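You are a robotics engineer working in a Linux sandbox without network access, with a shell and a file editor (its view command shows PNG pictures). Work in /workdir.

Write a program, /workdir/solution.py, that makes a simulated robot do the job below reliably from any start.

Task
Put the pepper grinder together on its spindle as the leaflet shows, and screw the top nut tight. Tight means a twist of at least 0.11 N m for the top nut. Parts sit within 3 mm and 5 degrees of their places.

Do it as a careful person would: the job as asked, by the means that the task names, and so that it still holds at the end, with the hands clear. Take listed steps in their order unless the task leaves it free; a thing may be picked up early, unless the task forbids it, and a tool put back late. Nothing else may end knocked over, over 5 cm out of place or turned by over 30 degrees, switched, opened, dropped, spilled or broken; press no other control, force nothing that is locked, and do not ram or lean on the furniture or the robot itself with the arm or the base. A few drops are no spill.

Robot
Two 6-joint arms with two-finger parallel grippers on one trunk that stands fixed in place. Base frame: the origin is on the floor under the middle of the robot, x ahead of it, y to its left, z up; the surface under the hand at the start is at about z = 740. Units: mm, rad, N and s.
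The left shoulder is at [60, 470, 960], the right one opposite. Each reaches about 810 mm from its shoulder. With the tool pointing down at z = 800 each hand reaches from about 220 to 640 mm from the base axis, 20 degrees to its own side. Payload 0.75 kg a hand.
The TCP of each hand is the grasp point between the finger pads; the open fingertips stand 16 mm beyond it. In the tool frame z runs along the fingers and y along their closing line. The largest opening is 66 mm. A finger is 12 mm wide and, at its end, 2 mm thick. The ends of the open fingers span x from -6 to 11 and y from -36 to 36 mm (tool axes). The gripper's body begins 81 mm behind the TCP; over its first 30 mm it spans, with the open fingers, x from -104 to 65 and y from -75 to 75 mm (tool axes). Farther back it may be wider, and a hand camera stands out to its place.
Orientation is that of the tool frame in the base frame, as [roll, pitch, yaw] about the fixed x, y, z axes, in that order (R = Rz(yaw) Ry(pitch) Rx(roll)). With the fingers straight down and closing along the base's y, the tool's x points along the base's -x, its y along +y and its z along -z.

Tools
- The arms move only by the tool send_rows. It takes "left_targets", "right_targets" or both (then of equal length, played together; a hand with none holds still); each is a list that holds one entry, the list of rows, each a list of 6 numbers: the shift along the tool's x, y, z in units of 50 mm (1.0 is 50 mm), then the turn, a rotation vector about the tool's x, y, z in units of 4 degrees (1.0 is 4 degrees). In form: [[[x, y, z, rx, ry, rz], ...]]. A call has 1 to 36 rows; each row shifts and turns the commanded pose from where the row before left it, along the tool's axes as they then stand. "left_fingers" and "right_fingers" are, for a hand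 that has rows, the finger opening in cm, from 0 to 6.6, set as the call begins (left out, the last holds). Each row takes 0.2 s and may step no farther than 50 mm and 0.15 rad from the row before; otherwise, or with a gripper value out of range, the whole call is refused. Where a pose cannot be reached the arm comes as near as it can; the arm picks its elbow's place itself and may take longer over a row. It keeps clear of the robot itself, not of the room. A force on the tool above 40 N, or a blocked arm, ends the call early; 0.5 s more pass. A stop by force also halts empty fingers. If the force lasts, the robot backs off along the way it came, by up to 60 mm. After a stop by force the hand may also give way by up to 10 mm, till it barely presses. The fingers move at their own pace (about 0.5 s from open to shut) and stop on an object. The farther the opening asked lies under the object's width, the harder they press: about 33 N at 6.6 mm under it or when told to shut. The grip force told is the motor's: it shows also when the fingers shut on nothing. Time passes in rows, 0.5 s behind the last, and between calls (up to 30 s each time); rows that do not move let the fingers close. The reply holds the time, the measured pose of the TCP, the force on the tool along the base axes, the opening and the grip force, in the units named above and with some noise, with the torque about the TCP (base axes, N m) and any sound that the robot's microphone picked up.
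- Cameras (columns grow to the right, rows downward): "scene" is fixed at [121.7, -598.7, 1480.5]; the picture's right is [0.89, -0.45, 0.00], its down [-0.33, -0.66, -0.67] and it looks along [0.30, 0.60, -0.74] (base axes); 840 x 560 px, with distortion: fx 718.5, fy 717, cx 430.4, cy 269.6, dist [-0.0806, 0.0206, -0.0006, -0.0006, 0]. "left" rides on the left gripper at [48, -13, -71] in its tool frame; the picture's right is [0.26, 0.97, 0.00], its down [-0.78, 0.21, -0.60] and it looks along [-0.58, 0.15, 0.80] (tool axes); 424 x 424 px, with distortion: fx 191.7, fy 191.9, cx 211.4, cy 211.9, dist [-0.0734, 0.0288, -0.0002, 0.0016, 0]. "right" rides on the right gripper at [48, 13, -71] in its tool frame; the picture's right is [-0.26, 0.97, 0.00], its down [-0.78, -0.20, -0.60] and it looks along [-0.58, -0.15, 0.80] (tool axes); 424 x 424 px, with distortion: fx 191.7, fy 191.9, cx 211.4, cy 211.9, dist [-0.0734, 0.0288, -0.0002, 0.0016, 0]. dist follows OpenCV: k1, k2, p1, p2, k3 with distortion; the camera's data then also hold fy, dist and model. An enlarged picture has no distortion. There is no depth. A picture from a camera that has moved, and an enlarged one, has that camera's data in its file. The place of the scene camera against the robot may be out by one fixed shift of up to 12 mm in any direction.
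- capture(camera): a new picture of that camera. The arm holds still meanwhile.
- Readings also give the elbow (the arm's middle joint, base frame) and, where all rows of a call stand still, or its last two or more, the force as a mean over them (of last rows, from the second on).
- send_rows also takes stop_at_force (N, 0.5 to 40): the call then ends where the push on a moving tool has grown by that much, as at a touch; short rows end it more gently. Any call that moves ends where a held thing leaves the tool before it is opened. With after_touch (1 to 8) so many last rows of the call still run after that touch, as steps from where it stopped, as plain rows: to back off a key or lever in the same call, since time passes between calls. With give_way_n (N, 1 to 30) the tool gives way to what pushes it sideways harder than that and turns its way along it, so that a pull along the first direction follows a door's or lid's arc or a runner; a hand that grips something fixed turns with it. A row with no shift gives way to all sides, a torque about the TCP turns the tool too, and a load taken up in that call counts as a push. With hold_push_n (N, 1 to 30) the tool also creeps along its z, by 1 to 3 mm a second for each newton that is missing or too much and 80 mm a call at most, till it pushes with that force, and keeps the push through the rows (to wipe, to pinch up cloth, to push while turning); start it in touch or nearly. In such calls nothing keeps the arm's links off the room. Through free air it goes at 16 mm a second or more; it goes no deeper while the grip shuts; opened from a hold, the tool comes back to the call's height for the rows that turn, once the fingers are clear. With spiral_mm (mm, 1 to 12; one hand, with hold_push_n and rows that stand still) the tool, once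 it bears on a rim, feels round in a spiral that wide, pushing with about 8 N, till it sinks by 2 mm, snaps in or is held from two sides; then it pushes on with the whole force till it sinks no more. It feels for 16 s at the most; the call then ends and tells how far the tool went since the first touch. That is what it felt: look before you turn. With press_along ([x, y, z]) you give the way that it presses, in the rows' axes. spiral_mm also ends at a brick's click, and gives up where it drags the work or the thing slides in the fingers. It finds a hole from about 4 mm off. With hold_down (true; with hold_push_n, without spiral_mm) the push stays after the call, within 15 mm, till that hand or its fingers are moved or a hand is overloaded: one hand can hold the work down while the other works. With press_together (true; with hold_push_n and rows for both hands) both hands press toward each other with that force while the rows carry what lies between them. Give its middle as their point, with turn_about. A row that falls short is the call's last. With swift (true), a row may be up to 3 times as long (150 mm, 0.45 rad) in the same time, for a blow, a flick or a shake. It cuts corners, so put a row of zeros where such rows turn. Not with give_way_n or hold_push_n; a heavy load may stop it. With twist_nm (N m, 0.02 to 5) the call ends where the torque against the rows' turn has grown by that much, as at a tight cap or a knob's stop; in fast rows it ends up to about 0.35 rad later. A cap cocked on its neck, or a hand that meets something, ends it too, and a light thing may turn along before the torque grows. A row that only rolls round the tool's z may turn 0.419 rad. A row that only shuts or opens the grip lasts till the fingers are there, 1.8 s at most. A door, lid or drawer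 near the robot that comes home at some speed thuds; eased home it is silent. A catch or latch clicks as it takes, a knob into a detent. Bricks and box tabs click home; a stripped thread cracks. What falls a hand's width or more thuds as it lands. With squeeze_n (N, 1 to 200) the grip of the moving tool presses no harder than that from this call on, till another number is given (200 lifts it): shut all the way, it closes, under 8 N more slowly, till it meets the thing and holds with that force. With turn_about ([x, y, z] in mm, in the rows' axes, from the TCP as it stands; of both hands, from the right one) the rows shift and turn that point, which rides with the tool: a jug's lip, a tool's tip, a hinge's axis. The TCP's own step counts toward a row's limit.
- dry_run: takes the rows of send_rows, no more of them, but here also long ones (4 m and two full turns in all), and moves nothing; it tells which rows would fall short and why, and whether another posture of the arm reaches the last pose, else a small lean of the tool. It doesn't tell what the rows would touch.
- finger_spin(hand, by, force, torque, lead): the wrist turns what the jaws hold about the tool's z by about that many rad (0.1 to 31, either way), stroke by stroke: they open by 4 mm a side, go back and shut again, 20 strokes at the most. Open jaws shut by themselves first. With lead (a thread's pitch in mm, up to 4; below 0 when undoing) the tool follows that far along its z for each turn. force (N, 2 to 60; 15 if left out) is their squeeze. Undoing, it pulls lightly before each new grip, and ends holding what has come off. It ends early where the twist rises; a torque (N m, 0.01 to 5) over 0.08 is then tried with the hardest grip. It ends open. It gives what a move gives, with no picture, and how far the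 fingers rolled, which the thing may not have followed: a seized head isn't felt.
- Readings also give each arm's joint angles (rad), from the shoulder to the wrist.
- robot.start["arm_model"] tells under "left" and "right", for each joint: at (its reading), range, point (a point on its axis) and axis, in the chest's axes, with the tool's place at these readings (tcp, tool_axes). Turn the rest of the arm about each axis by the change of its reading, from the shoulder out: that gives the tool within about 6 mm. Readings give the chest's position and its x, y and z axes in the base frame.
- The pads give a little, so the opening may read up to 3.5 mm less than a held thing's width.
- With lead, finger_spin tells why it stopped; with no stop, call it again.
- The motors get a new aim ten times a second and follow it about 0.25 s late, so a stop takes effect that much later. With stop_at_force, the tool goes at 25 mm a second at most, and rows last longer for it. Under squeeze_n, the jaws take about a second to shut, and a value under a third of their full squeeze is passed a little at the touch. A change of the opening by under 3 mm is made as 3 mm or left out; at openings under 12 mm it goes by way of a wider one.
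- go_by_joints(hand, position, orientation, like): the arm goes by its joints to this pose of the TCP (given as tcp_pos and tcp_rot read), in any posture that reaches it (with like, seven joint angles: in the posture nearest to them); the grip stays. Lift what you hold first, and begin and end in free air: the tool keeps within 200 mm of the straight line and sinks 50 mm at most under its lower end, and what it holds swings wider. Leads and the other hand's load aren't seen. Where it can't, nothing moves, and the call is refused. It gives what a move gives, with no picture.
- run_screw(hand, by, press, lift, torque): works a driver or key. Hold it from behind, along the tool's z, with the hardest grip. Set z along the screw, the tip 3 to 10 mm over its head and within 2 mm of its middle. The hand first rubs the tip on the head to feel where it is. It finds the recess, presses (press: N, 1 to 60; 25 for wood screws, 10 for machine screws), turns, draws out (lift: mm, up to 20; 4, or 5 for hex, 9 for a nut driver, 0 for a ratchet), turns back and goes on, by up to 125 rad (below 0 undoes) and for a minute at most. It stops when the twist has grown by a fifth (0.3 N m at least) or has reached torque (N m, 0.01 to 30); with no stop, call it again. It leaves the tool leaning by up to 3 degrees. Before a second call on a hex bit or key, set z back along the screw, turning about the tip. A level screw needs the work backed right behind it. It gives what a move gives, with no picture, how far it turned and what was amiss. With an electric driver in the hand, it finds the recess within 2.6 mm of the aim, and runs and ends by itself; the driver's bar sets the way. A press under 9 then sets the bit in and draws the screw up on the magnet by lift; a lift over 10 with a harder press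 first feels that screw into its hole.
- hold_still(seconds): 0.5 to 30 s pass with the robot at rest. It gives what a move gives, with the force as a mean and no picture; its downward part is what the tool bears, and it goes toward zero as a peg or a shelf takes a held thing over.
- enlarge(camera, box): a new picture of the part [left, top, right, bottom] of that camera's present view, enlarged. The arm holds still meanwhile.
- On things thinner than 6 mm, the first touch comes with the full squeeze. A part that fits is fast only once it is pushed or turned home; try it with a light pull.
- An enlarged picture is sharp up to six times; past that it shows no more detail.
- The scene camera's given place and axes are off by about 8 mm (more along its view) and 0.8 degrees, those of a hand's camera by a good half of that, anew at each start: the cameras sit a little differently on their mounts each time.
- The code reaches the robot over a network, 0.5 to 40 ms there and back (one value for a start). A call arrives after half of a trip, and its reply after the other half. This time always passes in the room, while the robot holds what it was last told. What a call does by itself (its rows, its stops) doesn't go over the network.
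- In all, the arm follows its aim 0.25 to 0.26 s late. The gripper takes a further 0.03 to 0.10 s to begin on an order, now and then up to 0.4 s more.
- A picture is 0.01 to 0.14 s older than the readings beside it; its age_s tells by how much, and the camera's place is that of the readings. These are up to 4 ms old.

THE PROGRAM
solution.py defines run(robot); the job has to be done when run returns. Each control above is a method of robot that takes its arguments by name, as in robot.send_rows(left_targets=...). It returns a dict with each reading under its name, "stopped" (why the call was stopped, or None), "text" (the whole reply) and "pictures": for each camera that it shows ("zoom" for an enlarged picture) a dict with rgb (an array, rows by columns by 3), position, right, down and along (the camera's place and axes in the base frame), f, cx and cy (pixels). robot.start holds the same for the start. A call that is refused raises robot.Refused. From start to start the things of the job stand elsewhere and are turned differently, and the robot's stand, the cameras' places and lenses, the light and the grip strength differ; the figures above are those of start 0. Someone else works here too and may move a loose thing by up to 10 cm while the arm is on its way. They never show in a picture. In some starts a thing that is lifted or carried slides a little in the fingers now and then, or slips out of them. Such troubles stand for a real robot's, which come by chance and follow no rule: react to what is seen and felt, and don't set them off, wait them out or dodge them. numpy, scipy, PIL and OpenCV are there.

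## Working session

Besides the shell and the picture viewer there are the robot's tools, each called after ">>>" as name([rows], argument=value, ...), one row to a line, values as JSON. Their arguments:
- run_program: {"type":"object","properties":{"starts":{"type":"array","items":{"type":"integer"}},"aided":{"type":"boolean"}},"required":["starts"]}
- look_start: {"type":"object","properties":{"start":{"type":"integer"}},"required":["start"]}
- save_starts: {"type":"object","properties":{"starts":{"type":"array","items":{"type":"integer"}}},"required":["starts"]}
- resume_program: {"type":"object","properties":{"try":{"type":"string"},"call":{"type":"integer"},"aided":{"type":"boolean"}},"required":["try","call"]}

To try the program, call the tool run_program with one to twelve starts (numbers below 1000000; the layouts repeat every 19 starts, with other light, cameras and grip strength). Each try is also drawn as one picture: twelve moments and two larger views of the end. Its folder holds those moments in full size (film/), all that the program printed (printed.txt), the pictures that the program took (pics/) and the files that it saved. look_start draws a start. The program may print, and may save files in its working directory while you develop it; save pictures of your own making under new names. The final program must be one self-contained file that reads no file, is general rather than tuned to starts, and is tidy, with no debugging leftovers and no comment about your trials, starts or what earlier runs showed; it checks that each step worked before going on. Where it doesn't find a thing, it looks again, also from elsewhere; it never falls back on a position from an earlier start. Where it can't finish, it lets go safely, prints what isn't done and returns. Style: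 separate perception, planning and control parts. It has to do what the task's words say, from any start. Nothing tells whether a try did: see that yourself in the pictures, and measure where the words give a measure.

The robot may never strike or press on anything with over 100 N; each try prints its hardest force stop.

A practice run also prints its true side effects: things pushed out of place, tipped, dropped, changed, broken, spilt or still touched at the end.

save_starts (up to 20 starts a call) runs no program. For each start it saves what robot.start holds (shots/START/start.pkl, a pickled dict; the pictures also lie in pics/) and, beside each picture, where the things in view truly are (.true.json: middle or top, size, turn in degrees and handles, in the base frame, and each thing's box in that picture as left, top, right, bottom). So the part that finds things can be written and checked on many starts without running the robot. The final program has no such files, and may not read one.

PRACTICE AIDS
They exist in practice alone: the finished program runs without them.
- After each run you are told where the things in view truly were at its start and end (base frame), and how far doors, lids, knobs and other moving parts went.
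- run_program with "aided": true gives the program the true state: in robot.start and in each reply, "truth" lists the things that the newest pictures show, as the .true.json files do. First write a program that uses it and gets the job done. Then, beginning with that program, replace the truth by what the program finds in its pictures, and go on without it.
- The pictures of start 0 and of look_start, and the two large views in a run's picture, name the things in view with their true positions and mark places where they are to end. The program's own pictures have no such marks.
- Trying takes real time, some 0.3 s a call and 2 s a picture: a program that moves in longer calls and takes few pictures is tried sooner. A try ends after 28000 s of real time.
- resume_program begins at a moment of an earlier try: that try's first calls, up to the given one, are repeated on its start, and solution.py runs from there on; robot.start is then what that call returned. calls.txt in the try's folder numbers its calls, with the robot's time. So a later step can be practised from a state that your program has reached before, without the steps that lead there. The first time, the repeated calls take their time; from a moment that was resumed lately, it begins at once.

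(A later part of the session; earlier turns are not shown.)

```bash
cd /workdir && cat src/e_plan.py
```

```text
# ======================================================================================
# Planning
# ======================================================================================

FULL_OPENING = 66.0
MAX_REACH = 598.0
TRUNK_FRONT, TRUNK_TOP, STAND_RADIUS = 176.0, 845.0, 110.0
ROLL_SPAN = 2.6
YAWS = np.radians(np.arange(-180, 180, 10))
TILTS = np.radians([0, 10, 20, 30, 35])
RIGHTING_TILTS = np.radians([-48, -42, -35, -20, 0, 20, 35, 42, 48])
LAID_LEAN = np.radians(85)
ROUTE_HEIGHTS = (0, 810, 870, 910, 950, 1000, 1060)
SEARCH_HEIGHT = 960.0
MARGIN = 25.0  # the room kept on the way, where the hand trails its command
FAIR_ROOM, SCANT_ROOM = 7.0, 3.0  # the least room at a grip, as a rule and where nothing else helps
NEIGHBOURHOOD = 130.0  # things that are farther from a part are not in the way of gripping it
ROLLING = 70.0  # about how far a part goes when it is dropped

STEADY_TILT, STEADY_HEIGHT, STEADY_APPROACH = np.radians(75), 72.0, 65.0
STEADY_PAD = np.array([2.0, 0.0, 3.0])

Grasp = namedtuple("Grasp", "cost side tool")
Move = namedtuple("Move", "name spot grasp")
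# A spot for putting a part down. regrip_costs tell for each heading how hard it is to stand it up if it lies there.
Spot = namedtuple("Spot", "position cost regrip_costs")


def box_points(*spans, step=10.0):
    """Points on the faces of a box."""
    axes = [np.linspace(low, high, int(np.ceil(abs(high - low) / step)) + 1) for low, high in spans]
    points = np.stack(np.meshgrid(*axes), -1).reshape(-1, 3)
    return points[(points[..., None] == np.array(spans)).any((1, 2))]


def body_points(side):
    """The hand without its fingers, in the tool frame: rail, camera, bracket and wrist."""
    camera = -13 * SIDES[side]
    return np.vstack([box_points((-36, 16), (-75, 75), (-108, -81)),
                      box_points((16, 66), (camera - 11, camera + 11), (-92, -68)),
                      box_points((-106, -25), (-32, 32), (-152, -106), step=14),
                      box_points((-35, 35), (-35, 35), (-230, -108), step=18)])


def finger_points(opening):
    slices = []
    for z in np.arange(18.5, -82, -10):
        grown = min((18.5 - z) / 70, 1)
        slices.append(box_points((-5 - 30 * grown, 9 + 15 * grown), (0, 3 + 27 * grown), (z, z)))
    finger = np.vstack(slices) + [0, opening / 2, 0]
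    return np.vstack([finger, finger * [1, -1, 1]])


def open_width(name):
    """The finger opening with which a part is approached and let go."""
    return min(FULL_OPENING, grip_width(name) + 20)


def grip_width(name):
    solid = SOLIDS[name]
    return 2 * solid.r[np.abs(solid.z - PARTS[name].grip) < 30].max()


def pad_point(name):
    """Where a part is held, in the tool frame: mid-pad, but the nut on the wrist's axis."""
    return np.array([0.0 if name == "nut" else 2.0, 0.0, PARTS[name].pad])


def grip_point(name, place):
    return transform(place, PARTS[name].grip * UP)


def over(tools, height):
    """The poses this much higher, with the fingers moved in their own plane."""
    closing = tools[..., :3, 1]
    up = UP - closing * closing[..., 2:]
    return shifted(tools, np.asarray(height)[..., None] * up / up[..., 2:])


def grip_poses(name, place, rotations):
    """The tool's poses, so turned, that have the part between the pads and the fingertips no lower than it."""
    tools = pose(rotations, grip_point(name, place) - rotations @ pad_point(name))
    fingertips = (tools[..., 2, :3] @ FINGER_OUTLINE[1:3].T).min(-1) + tools[..., 2, 3]
    fingertips = fingertips - np.abs(tools[..., 2, 1]) * open_width(name) / 2
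    lowest = transform(place, SOLIDS[name].shell())[:, 2].min()
    return over(tools, np.maximum(lowest + 0.5 - fingertips, 0))


def fallen_grips(name, place, tilt):
    """Sets of the hand's rotations, all so tilted, that take a fallen part in the same way.

    Round a part that lies, the hand may bank as far as its fingertips still reach past the part's axis.
    """
    if not lying(place):
        return [hand_turn(YAWS, tilt)]
    limit = np.arcsin(min((SOLIDS[name].radius - 3.5) / (open_width(name) / 2), 0.5))
    banks = turn(np.linspace(-limit, limit, 5)[:, None] * unit(place[:3, 2] * [1, 1, 0]))
    return [banks @ hand_turn(heading_of(place) + flip, tilt) for flip in (0, np.pi)]


def planned_hold(name, tilt):
    """A part's pose in the tool frame when the hand takes it with this tilt."""
    return inverse(grip_poses(name, np.eye(4), hand_turn(0, tilt)))


def holding_pose(hold, rotation, place):
    """The tool's pose, turned about like this, that holds the part at this place."""
    rotation = turn_onto(rotation @ hold[:3, 2], place[:3, 2]) @ rotation
    return pose(rotation, place[:3, 3] - rotation @ hold[:3, 3])


def upright_pose(hold, rotation, bottom):
    return holding_pose(hold, rotation, pose(position=bottom))


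def all_yaws(tool, spot):
    """A pose that is meant for the table's origin, brought to this spot and turned about it by each yaw."""
    return shifted(pose(turn(YAWS[:, None] * UP)) @ tool, spot - TABLE_Z * UP)


def resting_poses(name, hold, spot, lean=0.0):
    """The tool's poses, one for each yaw, that hold the part with this lean on the level of the spot."""
    tilt = np.arctan2(-hold[0, 2], -hold[2, 2])
    lean = np.copysign(lean, tilt)
    return all_yaws(holding_pose(hold, hand_turn(0, tilt - lean), resting(SOLIDS[name], lean)), spot)


def safe_lean(name):
    """A lean from which a part that is let go drops onto its bottom and stays there."""
    solid = SOLIDS[name]
    return 0.6 * np.arctan2(solid.r[1], solid.height / 2)


def end_for_end(name, place):
    return place @ pose(turn([0, np.pi, 0]), SOLIDS[name].height * UP)


def cheapest(grasps):
    return min(grasps, key=lambda grasp: grasp.cost)


def hover_height(name):
    """How far over its grip the hand looks at a part."""
    return 40.0 if name == "foot" else max(40.0, SOLIDS[name].height - PARTS[name].grip + 35)


def steady_poses(foot, rotations):
    """The tool's poses, so turned, that have the waist of the fitted barrel between the pads."""
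    return pose(rotations, transform(foot, STEADY_HEIGHT * UP) - rotations @ STEADY_PAD)


def backed_off(tools):
    return shifted(tools, -STEADY_APPROACH * tools[..., :3, 2])


def effort(strain, room):
    """The cost of working with this strain and this much room."""
    return strain ** 2 + 3 * np.maximum(1 - room / 28, 0) ** 2


def hardship(strain, room):
    """The effort where there is no other way; it rises steeply at the limits instead of ruling a pose out."""
    return effort(strain, room) + 40 * np.maximum(strain - 0.85, 0) + np.maximum(10 - room, 0)


class Planner:
    """Chooses arms, grips, spots and routes that can be reached and keep clear of things."""

    def __init__(self, world):
        self.world, self.models = world, world.calibration.models
        self.bodies = {side: body_points(side) for side in SIDES}
        self.shunned = {side: [] for side in SIDES}
        self.least_room = FAIR_ROOM

    def shun(self, side, tool):
        """Prefer other poses from now on to those like this one, at which something went wrong."""
        self.shunned[side].append(tool)

    def strain(self, side, tools, easy_twist=1.0):
        """How hard these poses are for the arm: 0 is easy, above 1 is not to be tried."""
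        model = self.models[side]
        kinematics, angles = model.kinematics, model.motor_angles(tools)
        reach = np.linalg.norm(kinematics.wrist(tools) - kinematics.shoulder, axis=-1)
        spare = np.minimum(angles - kinematics.limits[:, 0], kinematics.limits[:, 1] - angles).min(-1)
        return np.max([(reach - MAX_REACH) / 50 + 1, (0.35 - spare) / 0.25, (0.6 - angles[..., 4]) / 0.35,
                       (np.abs(angles[..., 3]) - easy_twist) / 0.6, 0 * reach], 0)

    def posts(self, bodies):
        """Upright cylinders (x, y, radius, top) round these (solid, place)."""
        posts = []
        for solid, place in bodies:
            for piece in (BARE_FOOT, SPINDLE_END) if solid is SOLIDS["foot"] else (solid,):
                shell = transform(place, piece.shell(count=8))
                middle = (shell.min(0) + shell.max(0))[:2] / 2
                posts.append((*middle, np.linalg.norm(shell[:, :2] - middle, axis=1).max(), shell[:, 2].max()))
        return posts

    def room_to_trunk(self, side, tools, points):
        """How far the hand is, by the robot's own reckoning, from the trunk and the shoulders' stands."""
        model = self.models[side]
        commands = shifted(model.kinematics.tool(model.motor_angles(tools)), -model.reading_offset)
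        x, y, z = np.moveaxis(placed(commands, points), -1, 0)
        shoulder = np.abs(model.kinematics.shoulder)
        stands = np.hypot(x - shoulder[0], np.abs(y) - shoulder[1]) - STAND_RADIUS
        return np.minimum(np.maximum(x - TRUNK_FRONT, z - TRUNK_TOP), np.maximum(stands, z - shoulder[2])).min(1)

    def clearance(self, side, tools, opening, posts, load=np.zeros((0, 3))):
        """The least room that the hand, its load and the forearm have at each of these poses."""
        kinematics = self.models[side].kinematics
        own = np.vstack([self.bodies[side], load, finger_points(opening)])
        points = placed(tools, own)
        elbows, wrists = kinematics.links(kinematics.angles(tools))[0], kinematics.wrist(tools)
        forearm = wrists[:, None] + np.linspace(0, 1, 12)[:, None] * (elbows - wrists)[:, None]
        room = points[:, :len(self.bodies[side]) + len(load), 2].min(1) - TABLE_Z
        room = np.minimum(room, self.room_to_trunk(side, tools, own[::3]))
        for cloud, thickness in ((points, 0), (forearm, 40)):
            x, y, z = np.moveaxis(cloud, -1, 0).astype(np.float32)
            recess = np.maximum(np.minimum(0.3 * (z - TABLE_Z), 0.7 * (LEAFLET_TOP - z)), 0)
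            gaps = np.maximum(self.world.wall + recess - x, z - LEAFLET_TOP)
            for post_x, post_y, radius, top in posts:
                gaps = np.minimum(gaps, np.maximum(np.hypot(x - post_x, y - post_y) - radius, z - top))
            room = np.minimum(room, gaps.min(1) - thickness)
        return room

    def costs(self, side, tools, rises, opening, posts):
        """The cost of working at each pose and at these heights over it; infinite where that is not possible."""
        strain = np.max([self.strain(side, over(tools, rise)) for rise in rises], 0)
        room = np.where(strain <= 1, np.inf, 0)
        for rise in {min(rises), max(rises)}:
            able = room > self.least_room
            if able.any():
                room[able] = np.minimum(room[able], self.clearance(side, over(tools[able], rise), opening, posts))
        strain = strain + 0.1 * np.abs(self.models[side].motor_angles(tools)[:, 5])
        costs = np.where(room > self.least_room, effort(strain, room), np.inf)
        for tool in self.shunned[side]:
            near = np.linalg.norm(tools[:, :3, 3] - tool[:3, 3], axis=1) < 90
            costs += 2 * (near & (np.linalg.norm(tools[:, :3, :3] - tool[:3, :3], axis=(1, 2)) < 0.55))
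        return costs

    def best(self, side, tools, rises, name, bodies):
        """The best of these poses for holding a part. The smaller that is, the less sure a banked grip is."""
        costs = self.costs(side, tools, rises, open_width(name), self.posts(bodies))
        costs += (60 * tools[:, 2, 1] / SOLIDS[name].radius) ** 2
        return Grasp(costs.min(), side, tools[costs.argmin()])

    def on_table(self, side, name, hold, place, bodies):
        """The best pose of the hand that holds a part, so held, upright at this place."""
        return self.best(side, resting_poses(name, hold, place[:3, 3]), (0, hover_height(name)), name, bodies)

    def on_spindle(self, side, name, hold, foot, bodies):
        """The best pose of the hand that holds a part, so held, on the spindle's tip."""
        low = self.stop_height(side, name, hold) - SPINDLE_TOP
        tools = resting_poses(name, hold, foot[:3, 3] + SPINDLE_TOP * UP)
        return self.best(side, tools, (low, low / 2, 20), name, bodies)

    def stop_height(self, side, name, hold):
        """How high a part's bottom is over the table when the hand can follow it no farther down the spindle."""
        body = transform(inverse(hold), self.bodies[side])
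        overhead = body[np.hypot(body[:, 0], body[:, 1]) < 13, 2].min(initial=np.inf)
        return max(PARTS[name].seat + 2.0, SPINDLE_TOP + 6 - overhead)

    def fitting(self, name, place, foot, bodies):
        """The best grasp of a part at this place with which it can go onto the spindle in its turn."""
        earlier = list(PARTS)[:list(PARTS).index(name)]
        grinder, grasps = [(SOLIDS[each], shifted(foot, PARTS[each].seat * UP)) for each in earlier], []
        for side, tilt in itertools.product(SIDES, TILTS[:1] if name == "nut" else TILTS):
            hold = planned_hold(name, tilt)
            grasp = self.on_table(side, name, hold, place, bodies + grinder)
            onward = self.on_spindle(side, name, hold, foot, bodies).cost if np.isfinite(grasp.cost) else 0
            grasps.append(grasp._replace(cost=grasp.cost + onward + abs(np.degrees(tilt) - PARTS[name].tilt) / 30))
        return cheapest(grasps)

    def carrying(self, name, spot):
        """The best grasp of a part with which it can be stood on this spot."""
        grasps, bodies = [], self.world.bodies(name)
        for side, tilt in itertools.product(SIDES, TILTS):
            hold = planned_hold(name, tilt)
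            grasp = self.on_table(side, name, hold, self.world.places[name], bodies)
            onward = self.on_table(side, name, hold, spot, bodies).cost if np.isfinite(grasp.cost) else 0
            grasps.append(grasp._replace(cost=grasp.cost + onward))
        return cheapest(grasps)

    def steadying(self, side, foot):
        """The best grasp of the fitted barrel from the hand's own side."""
        tools = steady_poses(foot, hand_turn(-SIDES[side] * np.radians(np.arange(70, 140, 5)), STEADY_TILT))
        costs = np.max([hardship(self.strain(side, each, 1.8), self.clearance(side, each, FULL_OPENING, []))
                        for each in (tools, backed_off(tools))], 0)
        return Grasp(costs.min(), side, tools[costs.argmin()])

    def turning(self, side, foot):
        """The grasp of the nut on the spindle at the start of a stroke."""
        waist = np.arctan2(*(foot[:3, 3] - self.models[side].kinematics.shoulder)[1::-1])
        rotations = hand_turn(waist + ROLL_SPAN * np.linspace(1, -1, 9), 0)
        tools = grip_poses("nut", shifted(foot, PARTS["nut"].seat * UP), rotations)
        strain = self.strain(side, shifted(tools, hover_height("nut") * UP))
        return Grasp(hardship(strain, self.clearance(side, tools, open_width("nut"), [])).max(), side, tools[0])

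    def tightening(self, foot):
        """The best grasps of the nut by one hand and of the barrel by the other."""
        pairs = [(self.turning(one, foot), self.steadying(other, foot)) for one, other in itertools.permutations(SIDES)]
< truncated lines 303-324 >
...h."""
        total = 2 * sum(grasp.cost for grasp in self.tightening(foot)) + 12 * self.exposure(foot[:3, 3])
        names = [name for name in PARTS if name in self.world.places and name != "foot"]
        for index, name in enumerate(names):
            bodies = self.world.bodies("foot", *self.world.stack, *names[:index + 1])
            cost = self.fitting(name, self.world.places[name], foot, bodies).cost
            if np.isinf(cost):
                hold = planned_hold(name, np.radians(PARTS[name].tilt))
                cost = 5 + min(100, *(self.on_spindle(side, name, hold, foot, bodies).cost for side in SIDES))
            total += cost
        return total

    def next_grasp(self, name, place):
        """The best grasp of a part at this place with which it can be fitted now."""
        world = self.world
        return self.fitting(name, place, world.places["foot"], world.bodies(name, "foot", *world.stack))

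    def move(self, name, spots, limit=np.inf):
        """The move of a part to that one of the spots which is best to go on from; None if all cost over the limit."""
        best = None
        for spot in spots:
            grasp = self.carrying(name, spot)
            if grasp.cost < limit:
                cost = grasp.cost + (self.job_cost(spot) if name == "foot" else self.next_grasp(name, spot).cost)
                if cost < limit:
                    limit, best = cost, Move(name, spot, grasp)
        return best

    def placing_foot(self):
        """The move of the foot to a better spot for the job; None if it stands well enough."""
        return self.move("foot", self.free_spots("foot", 12), self.job_cost(self.world.places["foot"]) - 4)

    def relaying(self, name):
        """The move of a part to a spot from which it can be fitted; None if there is none."""
        return self.move(name, self.free_spots(name, 14))

    def making_room(self, name):
        """The move of the neighbour that is most in the way of a part; None if none can be moved."""
        world, here = self.world, self.world.places[name]
        gaps = {other: off_axis(place, here) - SOLIDS[other].height / 3 for other, place in world.places.items()
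                if world.movable(other) and upright(place) and BARREL_PLAY < off_axis(place, here) < NEIGHBOURHOOD}
        moves = (self.move(other, [spot for spot in self.free_spots(other, 20) if off_axis(spot, here) > NEIGHBOURHOOD])
                 for other in sorted(gaps, key=gaps.get))
        return next(filter(None, moves), None)

    def resting_spots(self, name, home):
        """Spots for a part, with costs that are low near its home and where it is good to go on from."""
        places = self.free_spots(name, 14) + [standing(home)] * bool(self.room_at(name, home[None]) > 5)
        can_plan, posts = name != "foot" and "foot" in self.world.places, self.posts(self.world.bodies(name))
        slants = grip_poses(name, resting(SOLIDS[name], np.pi / 2), hand_turn([0, np.pi], np.radians([-35, 35])))
        spots = []
        for place in places:
            cost = off_axis(place, standing(home)) / 100 + (can_plan and min(self.next_grasp(name, place).cost, 5))
            regrips = [self.costs(side, all_yaws(tool, place[:3, 3]), (0, 40), open_width(name), posts)
                       for side in SIDES for tool in slants]
            spots.append(Spot(place[:3, 3], cost, np.min(regrips, 0).clip(max=10)))
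        return spots

    def putting_down(self, side, name, hold, spots):
        """The best pose in which to let go of a part, so held, on one of the spots.

        It is stood up if the hand can lean that far; else it is laid down so that the next grip can stand it up.
        """
        posts, grasps = self.posts(self.world.bodies(name)), [Grasp(np.inf, side, None)]
        for (lean, extra), spot in itertools.product(((0.0, 0), (safe_lean(name), 2), (LAID_LEAN, 15)), spots):
            overhang = np.sin(lean) * SOLIDS[name].height / 2
            if cheapest(grasps).cost > spot.cost + extra and self.room_at(name, spot.position[None, :2]) > overhang:
                tools = resting_poses(name, hold, spot.position, lean)
                costs = self.costs(side, tools, (0, hover_height(name)), open_width(name), posts)
                costs += spot.cost + extra + 4 * max(tools[0, 2, 2] + 0.65, 0)
                if lean == LAID_LEAN:
                    headings = [heading_of(tool @ hold) for tool in tools]
                    costs += np.interp(headings, YAWS, spot.regrip_costs, period=2 * np.pi)
                grasps.append(Grasp(costs.min(), side, tools[costs.argmin()]))
        return cheapest(grasps)

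    def righting(self, name):
        """The best grasp of a fallen part for putting it down again, and its place as that grasp takes it."""
        found, bodies = self.world.places[name], self.world.bodies(name)
        spots, options = self.resting_spots(name, found[:2, 3]), [(Grasp(np.inf, None, None), found)]
        places = [found, end_for_end(name, found)] if name in REVERSIBLE else [found]
        for side, place, tilt in itertools.product(SIDES, places, RIGHTING_TILTS):
            for rotations in fallen_grips(name, place, tilt):
                grasp = self.best(side, grip_poses(name, place, rotations), (0, hover_height(name)), name, bodies)
                if np.isfinite(grasp.cost):
                    onward = self.putting_down(side, name, inverse(grasp.tool) @ place, spots)
                    options.append((grasp._replace(cost=grasp.cost + onward.cost), place))
        return min(options, key=lambda option: option[0].cost)

    def lookouts(self, side, spot):
        """Poses, high over everything, from which the hand's camera sees this spot and what is round it."""
        yaws = np.radians(np.arange(-180, 180, 20))
        positions = [*spot, SEARCH_HEIGHT] - 60 * np.c_[np.cos(yaws), np.sin(yaws), np.zeros_like(yaws)]
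        tools = pose(hand_turn(yaws, np.radians(15)), positions)
        costs, chosen = self.costs(side, tools, (0,), FULL_OPENING, []), []
        while np.isfinite(costs.min()) and len(chosen) < 3:
            chosen.append(tools[costs.argmin()])
            costs[np.cos(yaws - yaws[costs.argmin()]) > 0.6] = np.inf
        return chosen

    def tip_looks(self, side, name, hold, tool):
        """Two poses near this one, in which the held part is on the tip, from which the camera sees the tip past it."""
        model, solid = self.models[side], SOLIDS[name]
        tip = transform(tool, hold[:3, 3])
        end = tip + np.array([(x, y, z) for x in (-5, 5) for y in (-5, 5) for z in (4, -15)])
        sideways, fingers = tool[:3, 1], finger_shadow(model.mount, grip_width(name), 0.04)
        shifts = np.array([up * UP + across * sideways + out * np.cross(sideways, UP) for up in (22, 30, 40, 55)
                           for across in (-40, -25, -12, 0, 12, 25, 40) for out in (-40, -20, 0, 15, 30, 45)])
        tools = shifted(tool, shifts)
        able = self.clearance(side, tools, grip_width(name), self.posts(self.world.bodies())) > 10
        for index in np.flatnonzero(able):
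            camera, part = tools[index] @ model.mount, inverse(tools[index] @ hold)
            seen = transform(inverse(camera), end)
            able[index] = not (fingers(seen).any() or (np.abs(seen[:, :2]) > 1.05 * seen[:, 2:]).any()
                               or solid.hides(transform(part, end), transform(part, camera[:3, 3])).any())
        if not able.any():
            raise Setback("the spindle's tip cannot be seen past it")
        tools = tools[able]
        costs = np.linalg.norm(shifts[able], axis=1) / 500 + 2 * np.maximum(self.strain(side, tools) - 1, 0)
        sights = unit((tools @ model.mount)[:, :3, 3] - tip)
        merit = np.minimum(angle_between(sights[:, None], sights), 0.45) - 1.2 * costs - costs[:, None]
        return tools[list(np.unravel_index(merit.argmax(), merit.shape))]

    def heading(self, side, tool):
        """The hand's yaw, counted the way round that the wrist can turn."""
        waist = self.models[side].kinematics.angles(tool)[0]
        return waist + (np.arctan2(-tool[0, 1], tool[1, 1]) - waist + np.pi) % (2 * np.pi) - np.pi

    def leg(self, side, start, end, step):
        """Poses about step apart from start to end, drawn in where they lie beyond the arm's reach."""
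        kinematics = self.models[side].kinematics
        swing = self.heading(side, end) - self.heading(side, start)
        turning = abs(swing) + angle_between(start[:3, 2], turn(-swing * UP) @ end[:3, 2])
        count = int(np.ceil(max(np.linalg.norm(end[:3, 3] - start[:3, 3]) / step, turning / 0.12, 1e-3)))
        shares = np.arange(1, count + 1) / count
        tools = between(start, pose(turn(-swing * UP) @ end[:3, :3], end[:3, 3]), shares)
        tools[:, :3, :3] = turn(shares[:, None] * swing * UP) @ tools[:, :3, :3]
        out = kinematics.wrist(tools) - kinematics.shoulder
        level = np.linalg.norm(out[:, :2], axis=1)
        excess = np.maximum(level - np.sqrt(MAX_REACH ** 2 - out[:, 2] ** 2), 0)
        return shifted(tools, -excess[:, None] * unit(out * [1, 1, 0]))

    def swing(self, side, start, end):
        """Poses on the way on which all joints turn evenly from start to end."""
        kinematics = self.models[side].kinematics
        first, last = kinematics.angles(start), kinematics.angles(end)
        return kinematics.tool(np.linspace(first, last, int(np.abs(last - first).max() / 0.08) + 2)[1:])

    def raised(self, tool, height, retreat):
        """The pose at no less than this height and, if it is near the leaflets, drawn back from them by retreat."""
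        return shifted(tool, [-retreat * (tool[0, 3] > self.world.wall - 120), 0, max(height - tool[2, 3], 0)])

    def way_up(self, side, start, height, opening, load):
        """The way straight up to this height, or else a slanting one if that keeps clearer of the leaflets."""
        posts = self.posts(self.world.bodies())
        ways = [self.leg(side, start, self.raised(start, height, retreat), 20) for retreat in (0, 50)]
        here, *rooms = (self.clearance(side, tools, opening, posts, load).min() for tools in (start[None], *ways))
        return ways[int(rooms[0] < min(here - 5, rooms[1], 5))]

    def over_posts(self, tools, points, posts):
        """These poses, each raised as far as it and its neighbours must be for the points to pass over the posts."""
        x, y, z = np.moveaxis(placed(tools, points), -1, 0).astype(np.float32)
        lifts = np.maximum(TABLE_Z + MARGIN - z.min(1), 0)
        for post_x, post_y, radius, top in posts:
            over = (x - post_x) ** 2 + (y - post_y) ** 2 < (radius + MARGIN) ** 2
            lifts = np.maximum(lifts, (over * (top + MARGIN - z)).max(1))
        heights = np.pad(tools[:, 2, 3] + lifts, 1, "edge")
        heights = np.max([heights[:-2], heights[1:-1], heights[2:]], 0)
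        return shifted(tools, (heights - tools[:, 2, 3])[:, None] * UP)

    def exposure(self, points):
        """How likely a part that is dropped at each of these points is to roll out of reach."""
        return np.exp(-self.world.inset(points) / ROLLING)

    def hazard(self, tools, load):
        """How bad it would be to lose the load on this way: the higher and the nearer to an edge, the worse."""
        shells = placed(tools, load)
        falls = np.maximum(shells[..., 2].min(1) - TABLE_Z - 30, 0)
        harms = 4 + falls * (0.2 + self.exposure(shells.mean(1)))
        return (harms[1:] + harms[:-1]) @ np.linalg.norm(np.diff(tools[:, :3, 3], axis=0), axis=1)

    def carrying_route(self, side, start, goal, opening, step, load):
        """The clear way that keeps a load lowest and farthest from the table's edges."""
        posts, spots = self.posts(self.world.bodies()), self.world.grid(35)
        points = np.vstack([self.bodies[side], load, finger_points(opening)])[::3]
        ends = np.array([start, goal])
        detours = np.linalg.norm(spots[:, None] - ends[:, :2, 3], axis=2).sum(1) - off_axis(start, goal)
        rotation, ways = ends[ends[:, 2, 3].argmax(), :3, :3], []
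        for spot in [*ends[:, :2, 3], *spots[detours < 140]]:
            before, after = (pose(rotation, [*spot, height]) for height in ends[:, 2, 3])
            halves = [np.vstack([a[None], self.leg(side, a, b, step)]) for a, b in ((start, before), (after, goal))]
            ways.append(np.vstack([ends[:1], *(self.over_posts(half, points, posts) for half in halves), ends[1:]]))
        for way in sorted(ways, key=lambda way: self.hazard(way, load))[:12]:
            tools = self.through(side, way, step)
            spare, _ = self.way_room(side, np.vstack([start[None], tools]), opening, load, MARGIN - 4)
            if spare > -1 and self.strain(side, tools).max() < 1.2:
                return tools
        return self.route(side, start, goal, opening, step, load)

    def through(self, side, stations, step):
        """Poses about step apart from the first of these stations through the others."""
        legs = [self.leg(side, a, b, step) for a, b in zip(stations, stations[1:]) if not np.allclose(a, b, atol=0.02)]
        return np.vstack(legs) if legs else np.array(stations[-1:])

    def way_room(self, side, tools, opening, load, margin):
        """The least room on a way beyond what is wanted, and the least beyond what must not be missing.

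        Wanted is the margin, but over the way's ends only the room that there is at these.
        """
        room = self.clearance(side, tools, opening, self.posts(self.world.bodies()), load)
        corners = placed(tools, np.array([[0, -75, -90], [0, 75, -90], [0, 0, 0]]))[..., :2]
        asides = np.linalg.norm(corners[:, None] - corners[[0, -1]], axis=-1).max(-1)
        wanted = np.minimum((room[[0, -1]] + 0.25 * asides).min(1), margin)
        return (room - wanted).min(), room.min() - min(room[0] - 5, 0)

    def route(self, side, start, goal, opening, step, load):
        """The lowest way from start to goal that keeps clear, or else the clearest one; None if all touch things."""
        options = [(-np.inf, None)]
        for (back, retreat), height in itertools.product(((0, 0), (70, 0), (20, 50)), ROUTE_HEIGHTS):
            rise, fall = (self.raised(end, height, retreat) for end in (start, goal))
            across = self.leg(side, rise, fall, 10)
            halfway = shifted(across[len(across) // 2], [-back, 0, 0])
            tools = self.through(side, [start, rise, halfway, fall, goal], step)
            spare, least = self.way_room(side, np.vstack([start[None], tools]), opening, load, MARGIN)
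            overstrain = 10 * max(self.strain(side, tools).max() - 1.4, 0)
            if least > overstrain:
                options.append((spare - overstrain, tools))
                if spare - overstrain > -1:
                    break
        return max(options, key=lambda option: option[0])[1]
```

```bash
cd /workdir && cat src/f_arm.py && sed -n 1,300p src/g_task.py
```

```text
# ======================================================================================
# Control
# ======================================================================================

ROW_SHIFT, ROW_TURN, MAX_ROWS = 50.0, np.radians(4), 36
MAX_TRIM = 0.07
TOUCH, BLOCKED = 9.0, 16.0


class Arm:
    """Moves one hand to true poses, making up for the joints' offsets, sag and friction."""

    def __init__(self, robot, side, model):
        self.robot, self.side, self.model = robot, side, model
        self.read(robot.start)
        self.take_stand()
        self.part, self.hold = None, None

    def read(self, reply):
        self.reply = reply
        self.reading = shifted(reported_pose(reply, self.side), self.model.reading_offset)
        self.angles = self.model.kinematics.angles(self.reading)
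        self.opening = reply[self.side + "_opening"]
        self.push = reply[self.side + "_contact_force"][2]
        self.twist = -self.reading[:3, 2] @ reply[self.side + "_torque"]

    @property
    def tool(self):
        """Where the hand is."""
        return self.model.tool(self.angles)

    @property
    def aim(self):
        """Where the hand was last sent."""
        return self.model.tool(self.model.kinematics.angles(self.command) - self.trim)

    @property
    def load(self):
        """Points round what the hand holds, in the tool frame."""
        return transform(self.hold, SOLIDS[self.part].shell()) if self.part else np.zeros((0, 3))

    @property
    def bottom(self):
        """Where the middle of the held part's bottom is."""
        return transform(self.tool, self.hold[:3, 3])

    def view(self):
        view = View(self.robot, self.side, self.model, self.opening)
        self.angles = view.angles
        return view

    def follow(self, tools, width=None, **options):
        """Pass through these poses, one to a row. False if the robot stopped on the way."""
        commands = [self.command]
        for command in self.model.kinematics.tool(self.model.motor_angles(np.array(tools)) + self.trim):
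            step = inverse(commands[-1]) @ command
            count = int(max(np.linalg.norm(step[:3, 3]) / 48, np.linalg.norm(turn_vector(step[:3, :3])) / 0.145)) + 1
            commands.extend(between(commands[-1], command, np.arange(1, count + 1) / count))
        return self.send(inverse(np.array(commands[:-1])) @ np.array(commands[1:]), width, **options)

    def send(self, steps, width=None, **options):
        """Make these steps, each in the tool's axes. False if the robot stopped on the way."""
        shifts, turns = steps[:, :3, 3], turn_vector(steps[:, :3, :3])
        rows = np.c_[shifts / ROW_SHIFT, turns / ROW_TURN].tolist()
        if width is not None:
            options[self.side + "_fingers"] = width / 10
        for first in range(0, len(rows), MAX_ROWS):
            self.read(self.robot.send_rows(**{self.side + "_targets": [rows[first:first + MAX_ROWS]]}, **options))
            fell_short = "out of reach" in self.reply["text"]
            if fell_short:
                self.stay()
            if fell_short or self.reply["stopped"]:
                self.take_stand()
                return False
        for step in pose(turn(turns), shifts):
            self.command = self.command @ step
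        return True

    def take_stand(self):
        """Go on from where the hand stands, after the robot has changed its command by itself."""
        self.command, self.trim = self.reading, np.zeros(6)

    def stay(self):
        """Bring the robot's command back to where the hand is, after rows that it could not follow."""
        position, orientation, like = (self.reply[self.side + key] for key in ("_tcp_pos", "_tcp_rot", "_joint angles"))
        with contextlib.suppress(self.robot.Refused):
            self.robot.go_by_joints(hand=self.side, position=position, orientation=orientation, like=like)

    @property
    def roll(self):
        """The angle to which the last joint was last sent."""
        return self.model.kinematics.angles(self.command)[5]

    def roll_to(self, angle, step, **options):
        """Turn the last joint alone."""
        swing = angle - self.roll
        count = int(abs(swing) / step) + 1
        return self.send(pose(turn(np.full((count, 1), swing / count) * UP)), **options)

    def bear_down(self, force, **options):
        down = -self.reading[2, :3]
        self.send(pose(position=np.zeros((8, 3))), hold_push_n=force, press_along=down.tolist(), **options)

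    def ease_off(self):
        """Take back a push until only the joints' friction is left of it."""
        self.take_stand()
        for _ in range(12):
            if self.push < 4:
                break
            self.straight(shifted(self.aim, np.clip(self.push / 4, 1.5, 5) * UP), 2)
        self.take_stand()

    def travel(self, tools, width=None):
        """Follow a route and come to rest gently."""
        before = tools[-2] if len(tools) > 1 else self.aim
        self.trim = np.zeros(6)
        return self.follow([*tools[:-1], *between(before, tools[-1], [0.6, 0.9, 1.0])], width)

    def straight(self, goal, step, **options):
        start = self.aim
        count = int(np.linalg.norm(goal[:3, 3] - start[:3, 3]) / step) + 1
        return self.follow(between(start, goal, np.arange(1, count + 1) / count), **options)

    def fingers(self, width, **options):
        self.follow([self.aim] * 2, width, **options)

    def correct(self, gain):
        """Learn from how far the hand has come to rest off its aim."""
        self.trim = np.clip(self.trim + gain * (self.model.motor_angles(self.aim) - self.angles), -MAX_TRIM, MAX_TRIM)

    def settle(self, goal, point, rise, tolerance, tries=8):
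        """Come down on the goal until this point of the tool frame is there, each time making up for the last miss.

        Small corrections would stick in the joints' friction; a fresh approach repeats well.
        """
        for attempt in range(tries):
            if not self.follow([over(goal, share * rise) for share in (1, 1, 0.6, 0.25, 0)]):
                return False
            if self.push > BLOCKED:
                return False
            miss = transform(self.tool, point) - transform(goal, point)
            if np.hypot(*miss[:2]) < tolerance * (1 + attempt / tries) and abs(miss[2]) < 1.0 + attempt / tries:
                return True
            self.correct(1.0 if attempt == 0 else 0.6)
        return np.hypot(*miss[:2]) < 3 * tolerance


# ======================================================================================
# The job
# ======================================================================================

# x, y (to the hand's own side), z, yaw (likewise) and tilt in degrees
SURVEY = [(340, 330, 1030, 0, 15), (420, 300, 1035, -90, 5), (420, 200, 1035, -150, 0), (390, 0, 1030, -50, 20),
          (380, 100, 1030, -10, 28), (320, 90, 1030, 0, 0), (340, 80, 1030, 70, 0), (330, 150, 970, -20, 35)]
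FAR_LOOK = (300, 480, 1050, 60, 0)
PARKING = (280, 450, 1050, 0, 0)
FREE_STEP, LOADED_STEP = 45.0, 28.0
MAX_SETBACKS = 25
ENTRY_OFFSETS = [(0, 0, 0), (0, 0, 0), (0.7, 0, 0), (-0.7, 0, 0), (0, 0.7, 0), (0, -0.7, 0)]
START_PUSH = FEELING_PUSH = 5.0
TIGHT_TWIST = 0.195
LOOSE_GAP, ENGAGED_GAP, SEATED_GAP = 6.0, 4.8, 1.5


def station(side, x, y, z, yaw, tilt):
    sign = SIDES[side]
    return pose(hand_turn(sign * np.radians(yaw), np.radians(tilt)), [x, sign * y, z])


class Job:
    def __init__(self, robot):
        self.robot = robot
        self.world = World(robot.start)
        self.planner = Planner(self.world)
        self.arms = {side: Arm(robot, side, model) for side, model in self.world.calibration.models.items()}
        self.working = None
        self.foot_placed = self.tight = False

    def run(self):
        self.survey()
        setbacks = 0
        while not self.tight:
            try:
                self.recover()
                self.next_step()
            except Setback as setback:
                print(f"Setback: {setback}")
                setbacks += 1
                if setbacks > MAX_SETBACKS:
                    raise Failure("too much went wrong") from setback
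                if self.working:
                    self.planner.shun(self.working.side, self.working.aim)

    def next_step(self):
        name = self.world.next_part() if self.foot_placed else "foot"
        if name is None:
            self.tighten()
        elif not upright(self.world.places[name]):
            self.stand_up(name)
        elif name == "foot":
            self.place_foot()
        else:
            self.fit(name)

    def recover(self):
        """Get back to empty hands and a known place for each part."""
        carriers = [arm for arm in self.arms.values() if arm.part]
        for arm in carriers:
            self.check_grip(arm)
        for name in self.world.missing():
            if all(name != arm.part for arm in carriers):
                self.find(name)
        for arm in carriers:
            self.put_back(arm)

    def finish(self):
        """Leave the hands empty and clear of the work."""
        troubles = Setback, Failure, self.robot.Refused
        for arm in self.arms.values():
            if arm.part and arm.part not in self.world.stack:
                with contextlib.suppress(*troubles):
                    self.put_back(arm)
            if arm.part:
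                self.let_go(arm, 20)
        with contextlib.suppress(*troubles):
            self.rise()
            self.use(None)

    def undone(self):
        steps = [f"fit the {PARTS[name].title}" for name in list(PARTS)[1:] if name not in self.world.stack]
        return steps + ["tighten the top nut"] * (not self.tight)

    # ---- moving about and looking

    def use(self, side):
        """Park the arm that has worked unless it is this one, and give this one."""
        if self.working and self.working.side != side:
            self.go(self.working, station(self.working.side, *PARKING))
        self.working = self.arms.get(side)
        return self.working

    def go(self, arm, goal, width=None):
        plan, step = (self.planner.carrying_route, LOADED_STEP) if arm.part else (self.planner.route, FREE_STEP)
        tools = plan(arm.side, arm.aim, goal, max(arm.opening, width or 0), step, arm.load)
        if tools is None:
            self.planner.shun(arm.side, goal)
            self.rise()
            raise Setback(f"the {arm.side} hand has no clear way")
        if not arm.travel(tools, width):
            raise Setback(f"the {arm.side} hand was stopped on its way")

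    def rise(self):
        """Take the working hand and its load above all that may stand on the table."""
        arm = self.working
        if arm:
            hang = -(arm.load @ arm.aim[2, :3]).min(initial=0)
            arm.travel(self.planner.way_up(arm.side, arm.aim, SEARCH_HEIGHT + hang, arm.opening, arm.load))

    def survey(self):
        looks = []
        for arm in self.arms.values():
            x, y, _ = arm.aim[:3, 3]
            arm.straight(pose(arm.aim[:3, :3], [min(x, 300), y + 30 * SIDES[arm.side], 1045]), FREE_STEP)
            arm.travel(self.planner.leg(arm.side, arm.aim, station(arm.side, *PARKING), FREE_STEP), FULL_OPENING)
        for side, arm in self.arms.items():
            for where in SURVEY:
                arm.travel(self.planner.leg(side, arm.aim, station(side, *where), FREE_STEP))
                view = arm.view()
                arm.model.relate(reported_pose(arm.reply, side), view.wide.reported)
                looks.append((view, view.search([(name, rests(name, 0)) for name in PARTS], 0.06, within_work_area)))
            arm.straight(shifted(arm.aim, 70 * UP), FREE_STEP)
            arm.travel(self.planner.leg(side, arm.aim, station(side, *PARKING), FREE_STEP))
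        self.world.survey(looks)

    def find(self, name):
        """Look for a part, first round where it was last seen, then all over the table."""
        world = self.world
        spot = world.last_seen.get(name, world.area.mean(0))
        sides = [side for side, arm in sorted(self.arms.items(), key=lambda item: item[1] is not self.working)
                 if not arm.part]
        stops = [(side, tool) for side in sides for tool in self.planner.lookouts(side, spot)]
        stops += [(side, station(side, *where)) for side in sides[::-1] for where in SURVEY + [FAR_LOOK]]
        fits, eyes, closer_looks = [], [], 6
        while stops:
            side, tool = stops.pop(0)
            eye = transform(tool, self.arms[side].model.mount[:3, 3])
            if any(np.linalg.norm(eye - other) < 30 for other in eyes):
                continue
            eyes.append(eye)
            self.rise()
            arm = self.use(side)
            self.go(arm, tool, FULL_OPENING)
            view = arm.view()
            unsure = []
            for fit in world.candidates(view, name):
                agreeing = [other for other in fits if same_place(name, other.place, fit.place)]
                if fit.score + sum(other.score for other in agreeing) > (SURE_FIT if upright(fit.place) else 1.0):
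                    world.places[name] = fit.place
                    self.foot_placed &= name != "foot"
                    return
                if not agreeing:
                    unsure.append(fit.place[:2, 3])
                fits.append(fit)
            if unsure and closer_looks:
                closer_looks -= 1
                stops[:0] = [(side, tool) for tool in self.planner.lookouts(side, unsure[0])]
            if name == world.next_part() and "foot" in world.places and self.sight_threaded(view, name):
                return
        raise Failure(f"the {PARTS[name].title} was not found")

    def look_at(self, view, name):
        """Where the loose part stands exactly."""
        world = self.world
        place = world.places[name]
        fit = view.locate(shape(name), place, 8, world.bodies(name), tilt=view.leeway(place, 0.004))
        if fit.score < MIN_FIT:
            world.forget(name)
            raise Setback(f"the {PARTS[name].title} is not where it was")
        world.places[name] = fit.place
        for other in world.gone(view):
            if view.locate(shape(other), world.places[other], 5, world.bodies(other)).score < MIN_FIT:
                world.forget(other)
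                raise Setback(f"the {PARTS[other].title} is not where it was")
        return fit.place

    # ---- picking up and putting down

    def pick(self, name, grasp):
        world, arm = self.world, self.use(grasp.side)
        self.go(arm, over(grasp.tool, hover_height(name)), open_width(name))
        arm.correct(1.0)
        expected, place = world.places[name], self.look_at(arm.view(), name)
        world.forget(name)
        self.take(arm, name, place, turn_onto(expected[:3, 2], place[:3, 2]) @ grasp.tool[:3, :3])
        self.lift_off(arm)
        arm.straight(shifted(arm.aim, 40 * UP), 8)
        self.measure_hold(arm, arm.view())
        if upright(place) and grip_point(name, arm.hold)[2] > PARTS[name].pad + PARTS[name].play:
            raise Setback(f"the {PARTS[name].title} has slid down in the fingers")
        return arm

    def take(self, arm, name, place, rotation):
        """Come down on a part that has just been seen at this place, and grip it."""
        goal = grip_poses(name, place, rotation)
        arm.straight(over(goal, 8), 12)
        arm.correct(1.0)
        if arm.settle(goal, pad_point(name), 14, 0.7 if name == "nut" else 1.0):
            arm.fingers(0)
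            if grips(arm.opening, name):
                arm.part, arm.hold = name, between_pads(name, inverse(arm.tool) @ place)
                return
            arm.fingers(open_width(name))
        arm.straight(over(goal, hover_height(name)), 20)
        raise Setback(f"the fingers did not get hold of the {PARTS[name].title}")

    def check_grip(self, arm):
        if not grips(arm.opening, arm.part):
            name, arm.part = arm.part, None
            self.world.last_seen[name] = arm.tool[:2, 3]
            raise Setback(f"the {PARTS[name].title} slipped out of the fingers")

    def measure_hold(self, arm, view):
        """Find how the part sits in the fingers."""
        self.check_grip(arm)
        fit = view.locate_held(arm.part, arm.hold)
        if fit.score < MIN_FIT:
            raise Setback(f"the {PARTS[arm.part].title} is not seen in the fingers")
        arm.hold = fit.place

    def place_foot(self):
        """Stand the foot where both hands can work on it."""
        move = self.world.movable("foot") and self.planner.placing_foot()
        if move:
            self.carry(*move)
        self.foot_placed = True

    def stand_up(self, name):
        """Stand a fallen part up, which may take more than one grip."""
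        for _ in range(8):
            grasp, self.world.places[name] = self.planner.righting(name)
            if np.isinf(grasp.cost):
                self.make_room(name)
            else:
                self.put_back(self.pick(name, grasp))
            if upright(self.world.places[name]):
                return
        raise Failure(f"the {PARTS[name].title} could not be stood up")

    def make_room(self, name):
        """Move something out of the way of a part that no hand can take, or else put up with less room."""
        move = self.planner.making_room(name)
        if move:
            self.carry(*move)
        elif self.planner.least_room > SCANT_ROOM:
            self.planner.least_room = SCANT_ROOM
        else:
            raise Failure(f"the {PARTS[name].title} is where no hand can take it")

    def carry(self, name, spot, grasp):
        arm = self.pick(name, grasp)
        grasp = self.planner.on_table(arm.side, name, arm.hold, spot, self.world.bodies())
        if np.isinf(grasp.cost):
            raise Setback(f"the {PARTS[name].title} cannot be put there with this grip")
        self.set_down(arm, grasp.tool)

    def put_back(self, arm):
        self.lift_off(arm)
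        spots = self.planner.resting_spots(arm.part, self.world.last_seen[arm.part])
        grasp = self.planner.putting_down(arm.side, arm.part, arm.hold, spots)
        if np.isinf(grasp.cost):
            raise Failure(f"there is no room to put the {PARTS[arm.part].title} down")
        self.set_down(self.use(arm.side), grasp.tool)

    def set_down(self, arm, tool):
        """Let go of the held part about at this pose of the hand, and see how it has come to rest."""
        name, place = arm.part, tool @ arm.hold
        self.go(arm, shifted(tool, 40 * UP))
        arm.correct(1.0)
        self.measure_hold(arm, arm.view())
        goal = holding_pose(arm.hold, tool[:3, :3], place)
        arm.straight(shifted(goal, 10 * UP), 10)
        arm.correct(1.0)
        arm.settle(shifted(goal, 3 * UP), arm.hold[:3, 3], 12, 2.0)
        arm.straight(shifted(goal, -2 * UP), 2)
        self.world.places[name] = standing(arm.bottom)
        self.let_go(arm, hover_height(name) + 10)
        if place[2, 2] > 0.999:
            self.look_at(arm.view(), name)
        else:
            self.world.forget(name)
            self.find(name)

    def let_go(self, arm, rise):
        arm.fingers(open_width(arm.part))
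        arm.part = None
        arm.straight(shifted(arm.aim, rise * UP), 15)

    # ---- threading parts onto the spindle

    def fit(self, name):
        """Fetch a part, thread it onto the spindle and see that it has gone down to its seat."""
        world = self.world
        arm = self.fetch(name)
        grasp = self.planner.on_spindle(arm.side, name, arm.hold, world.places["foot"],
                                        world.bodies("foot", *world.stack))
```

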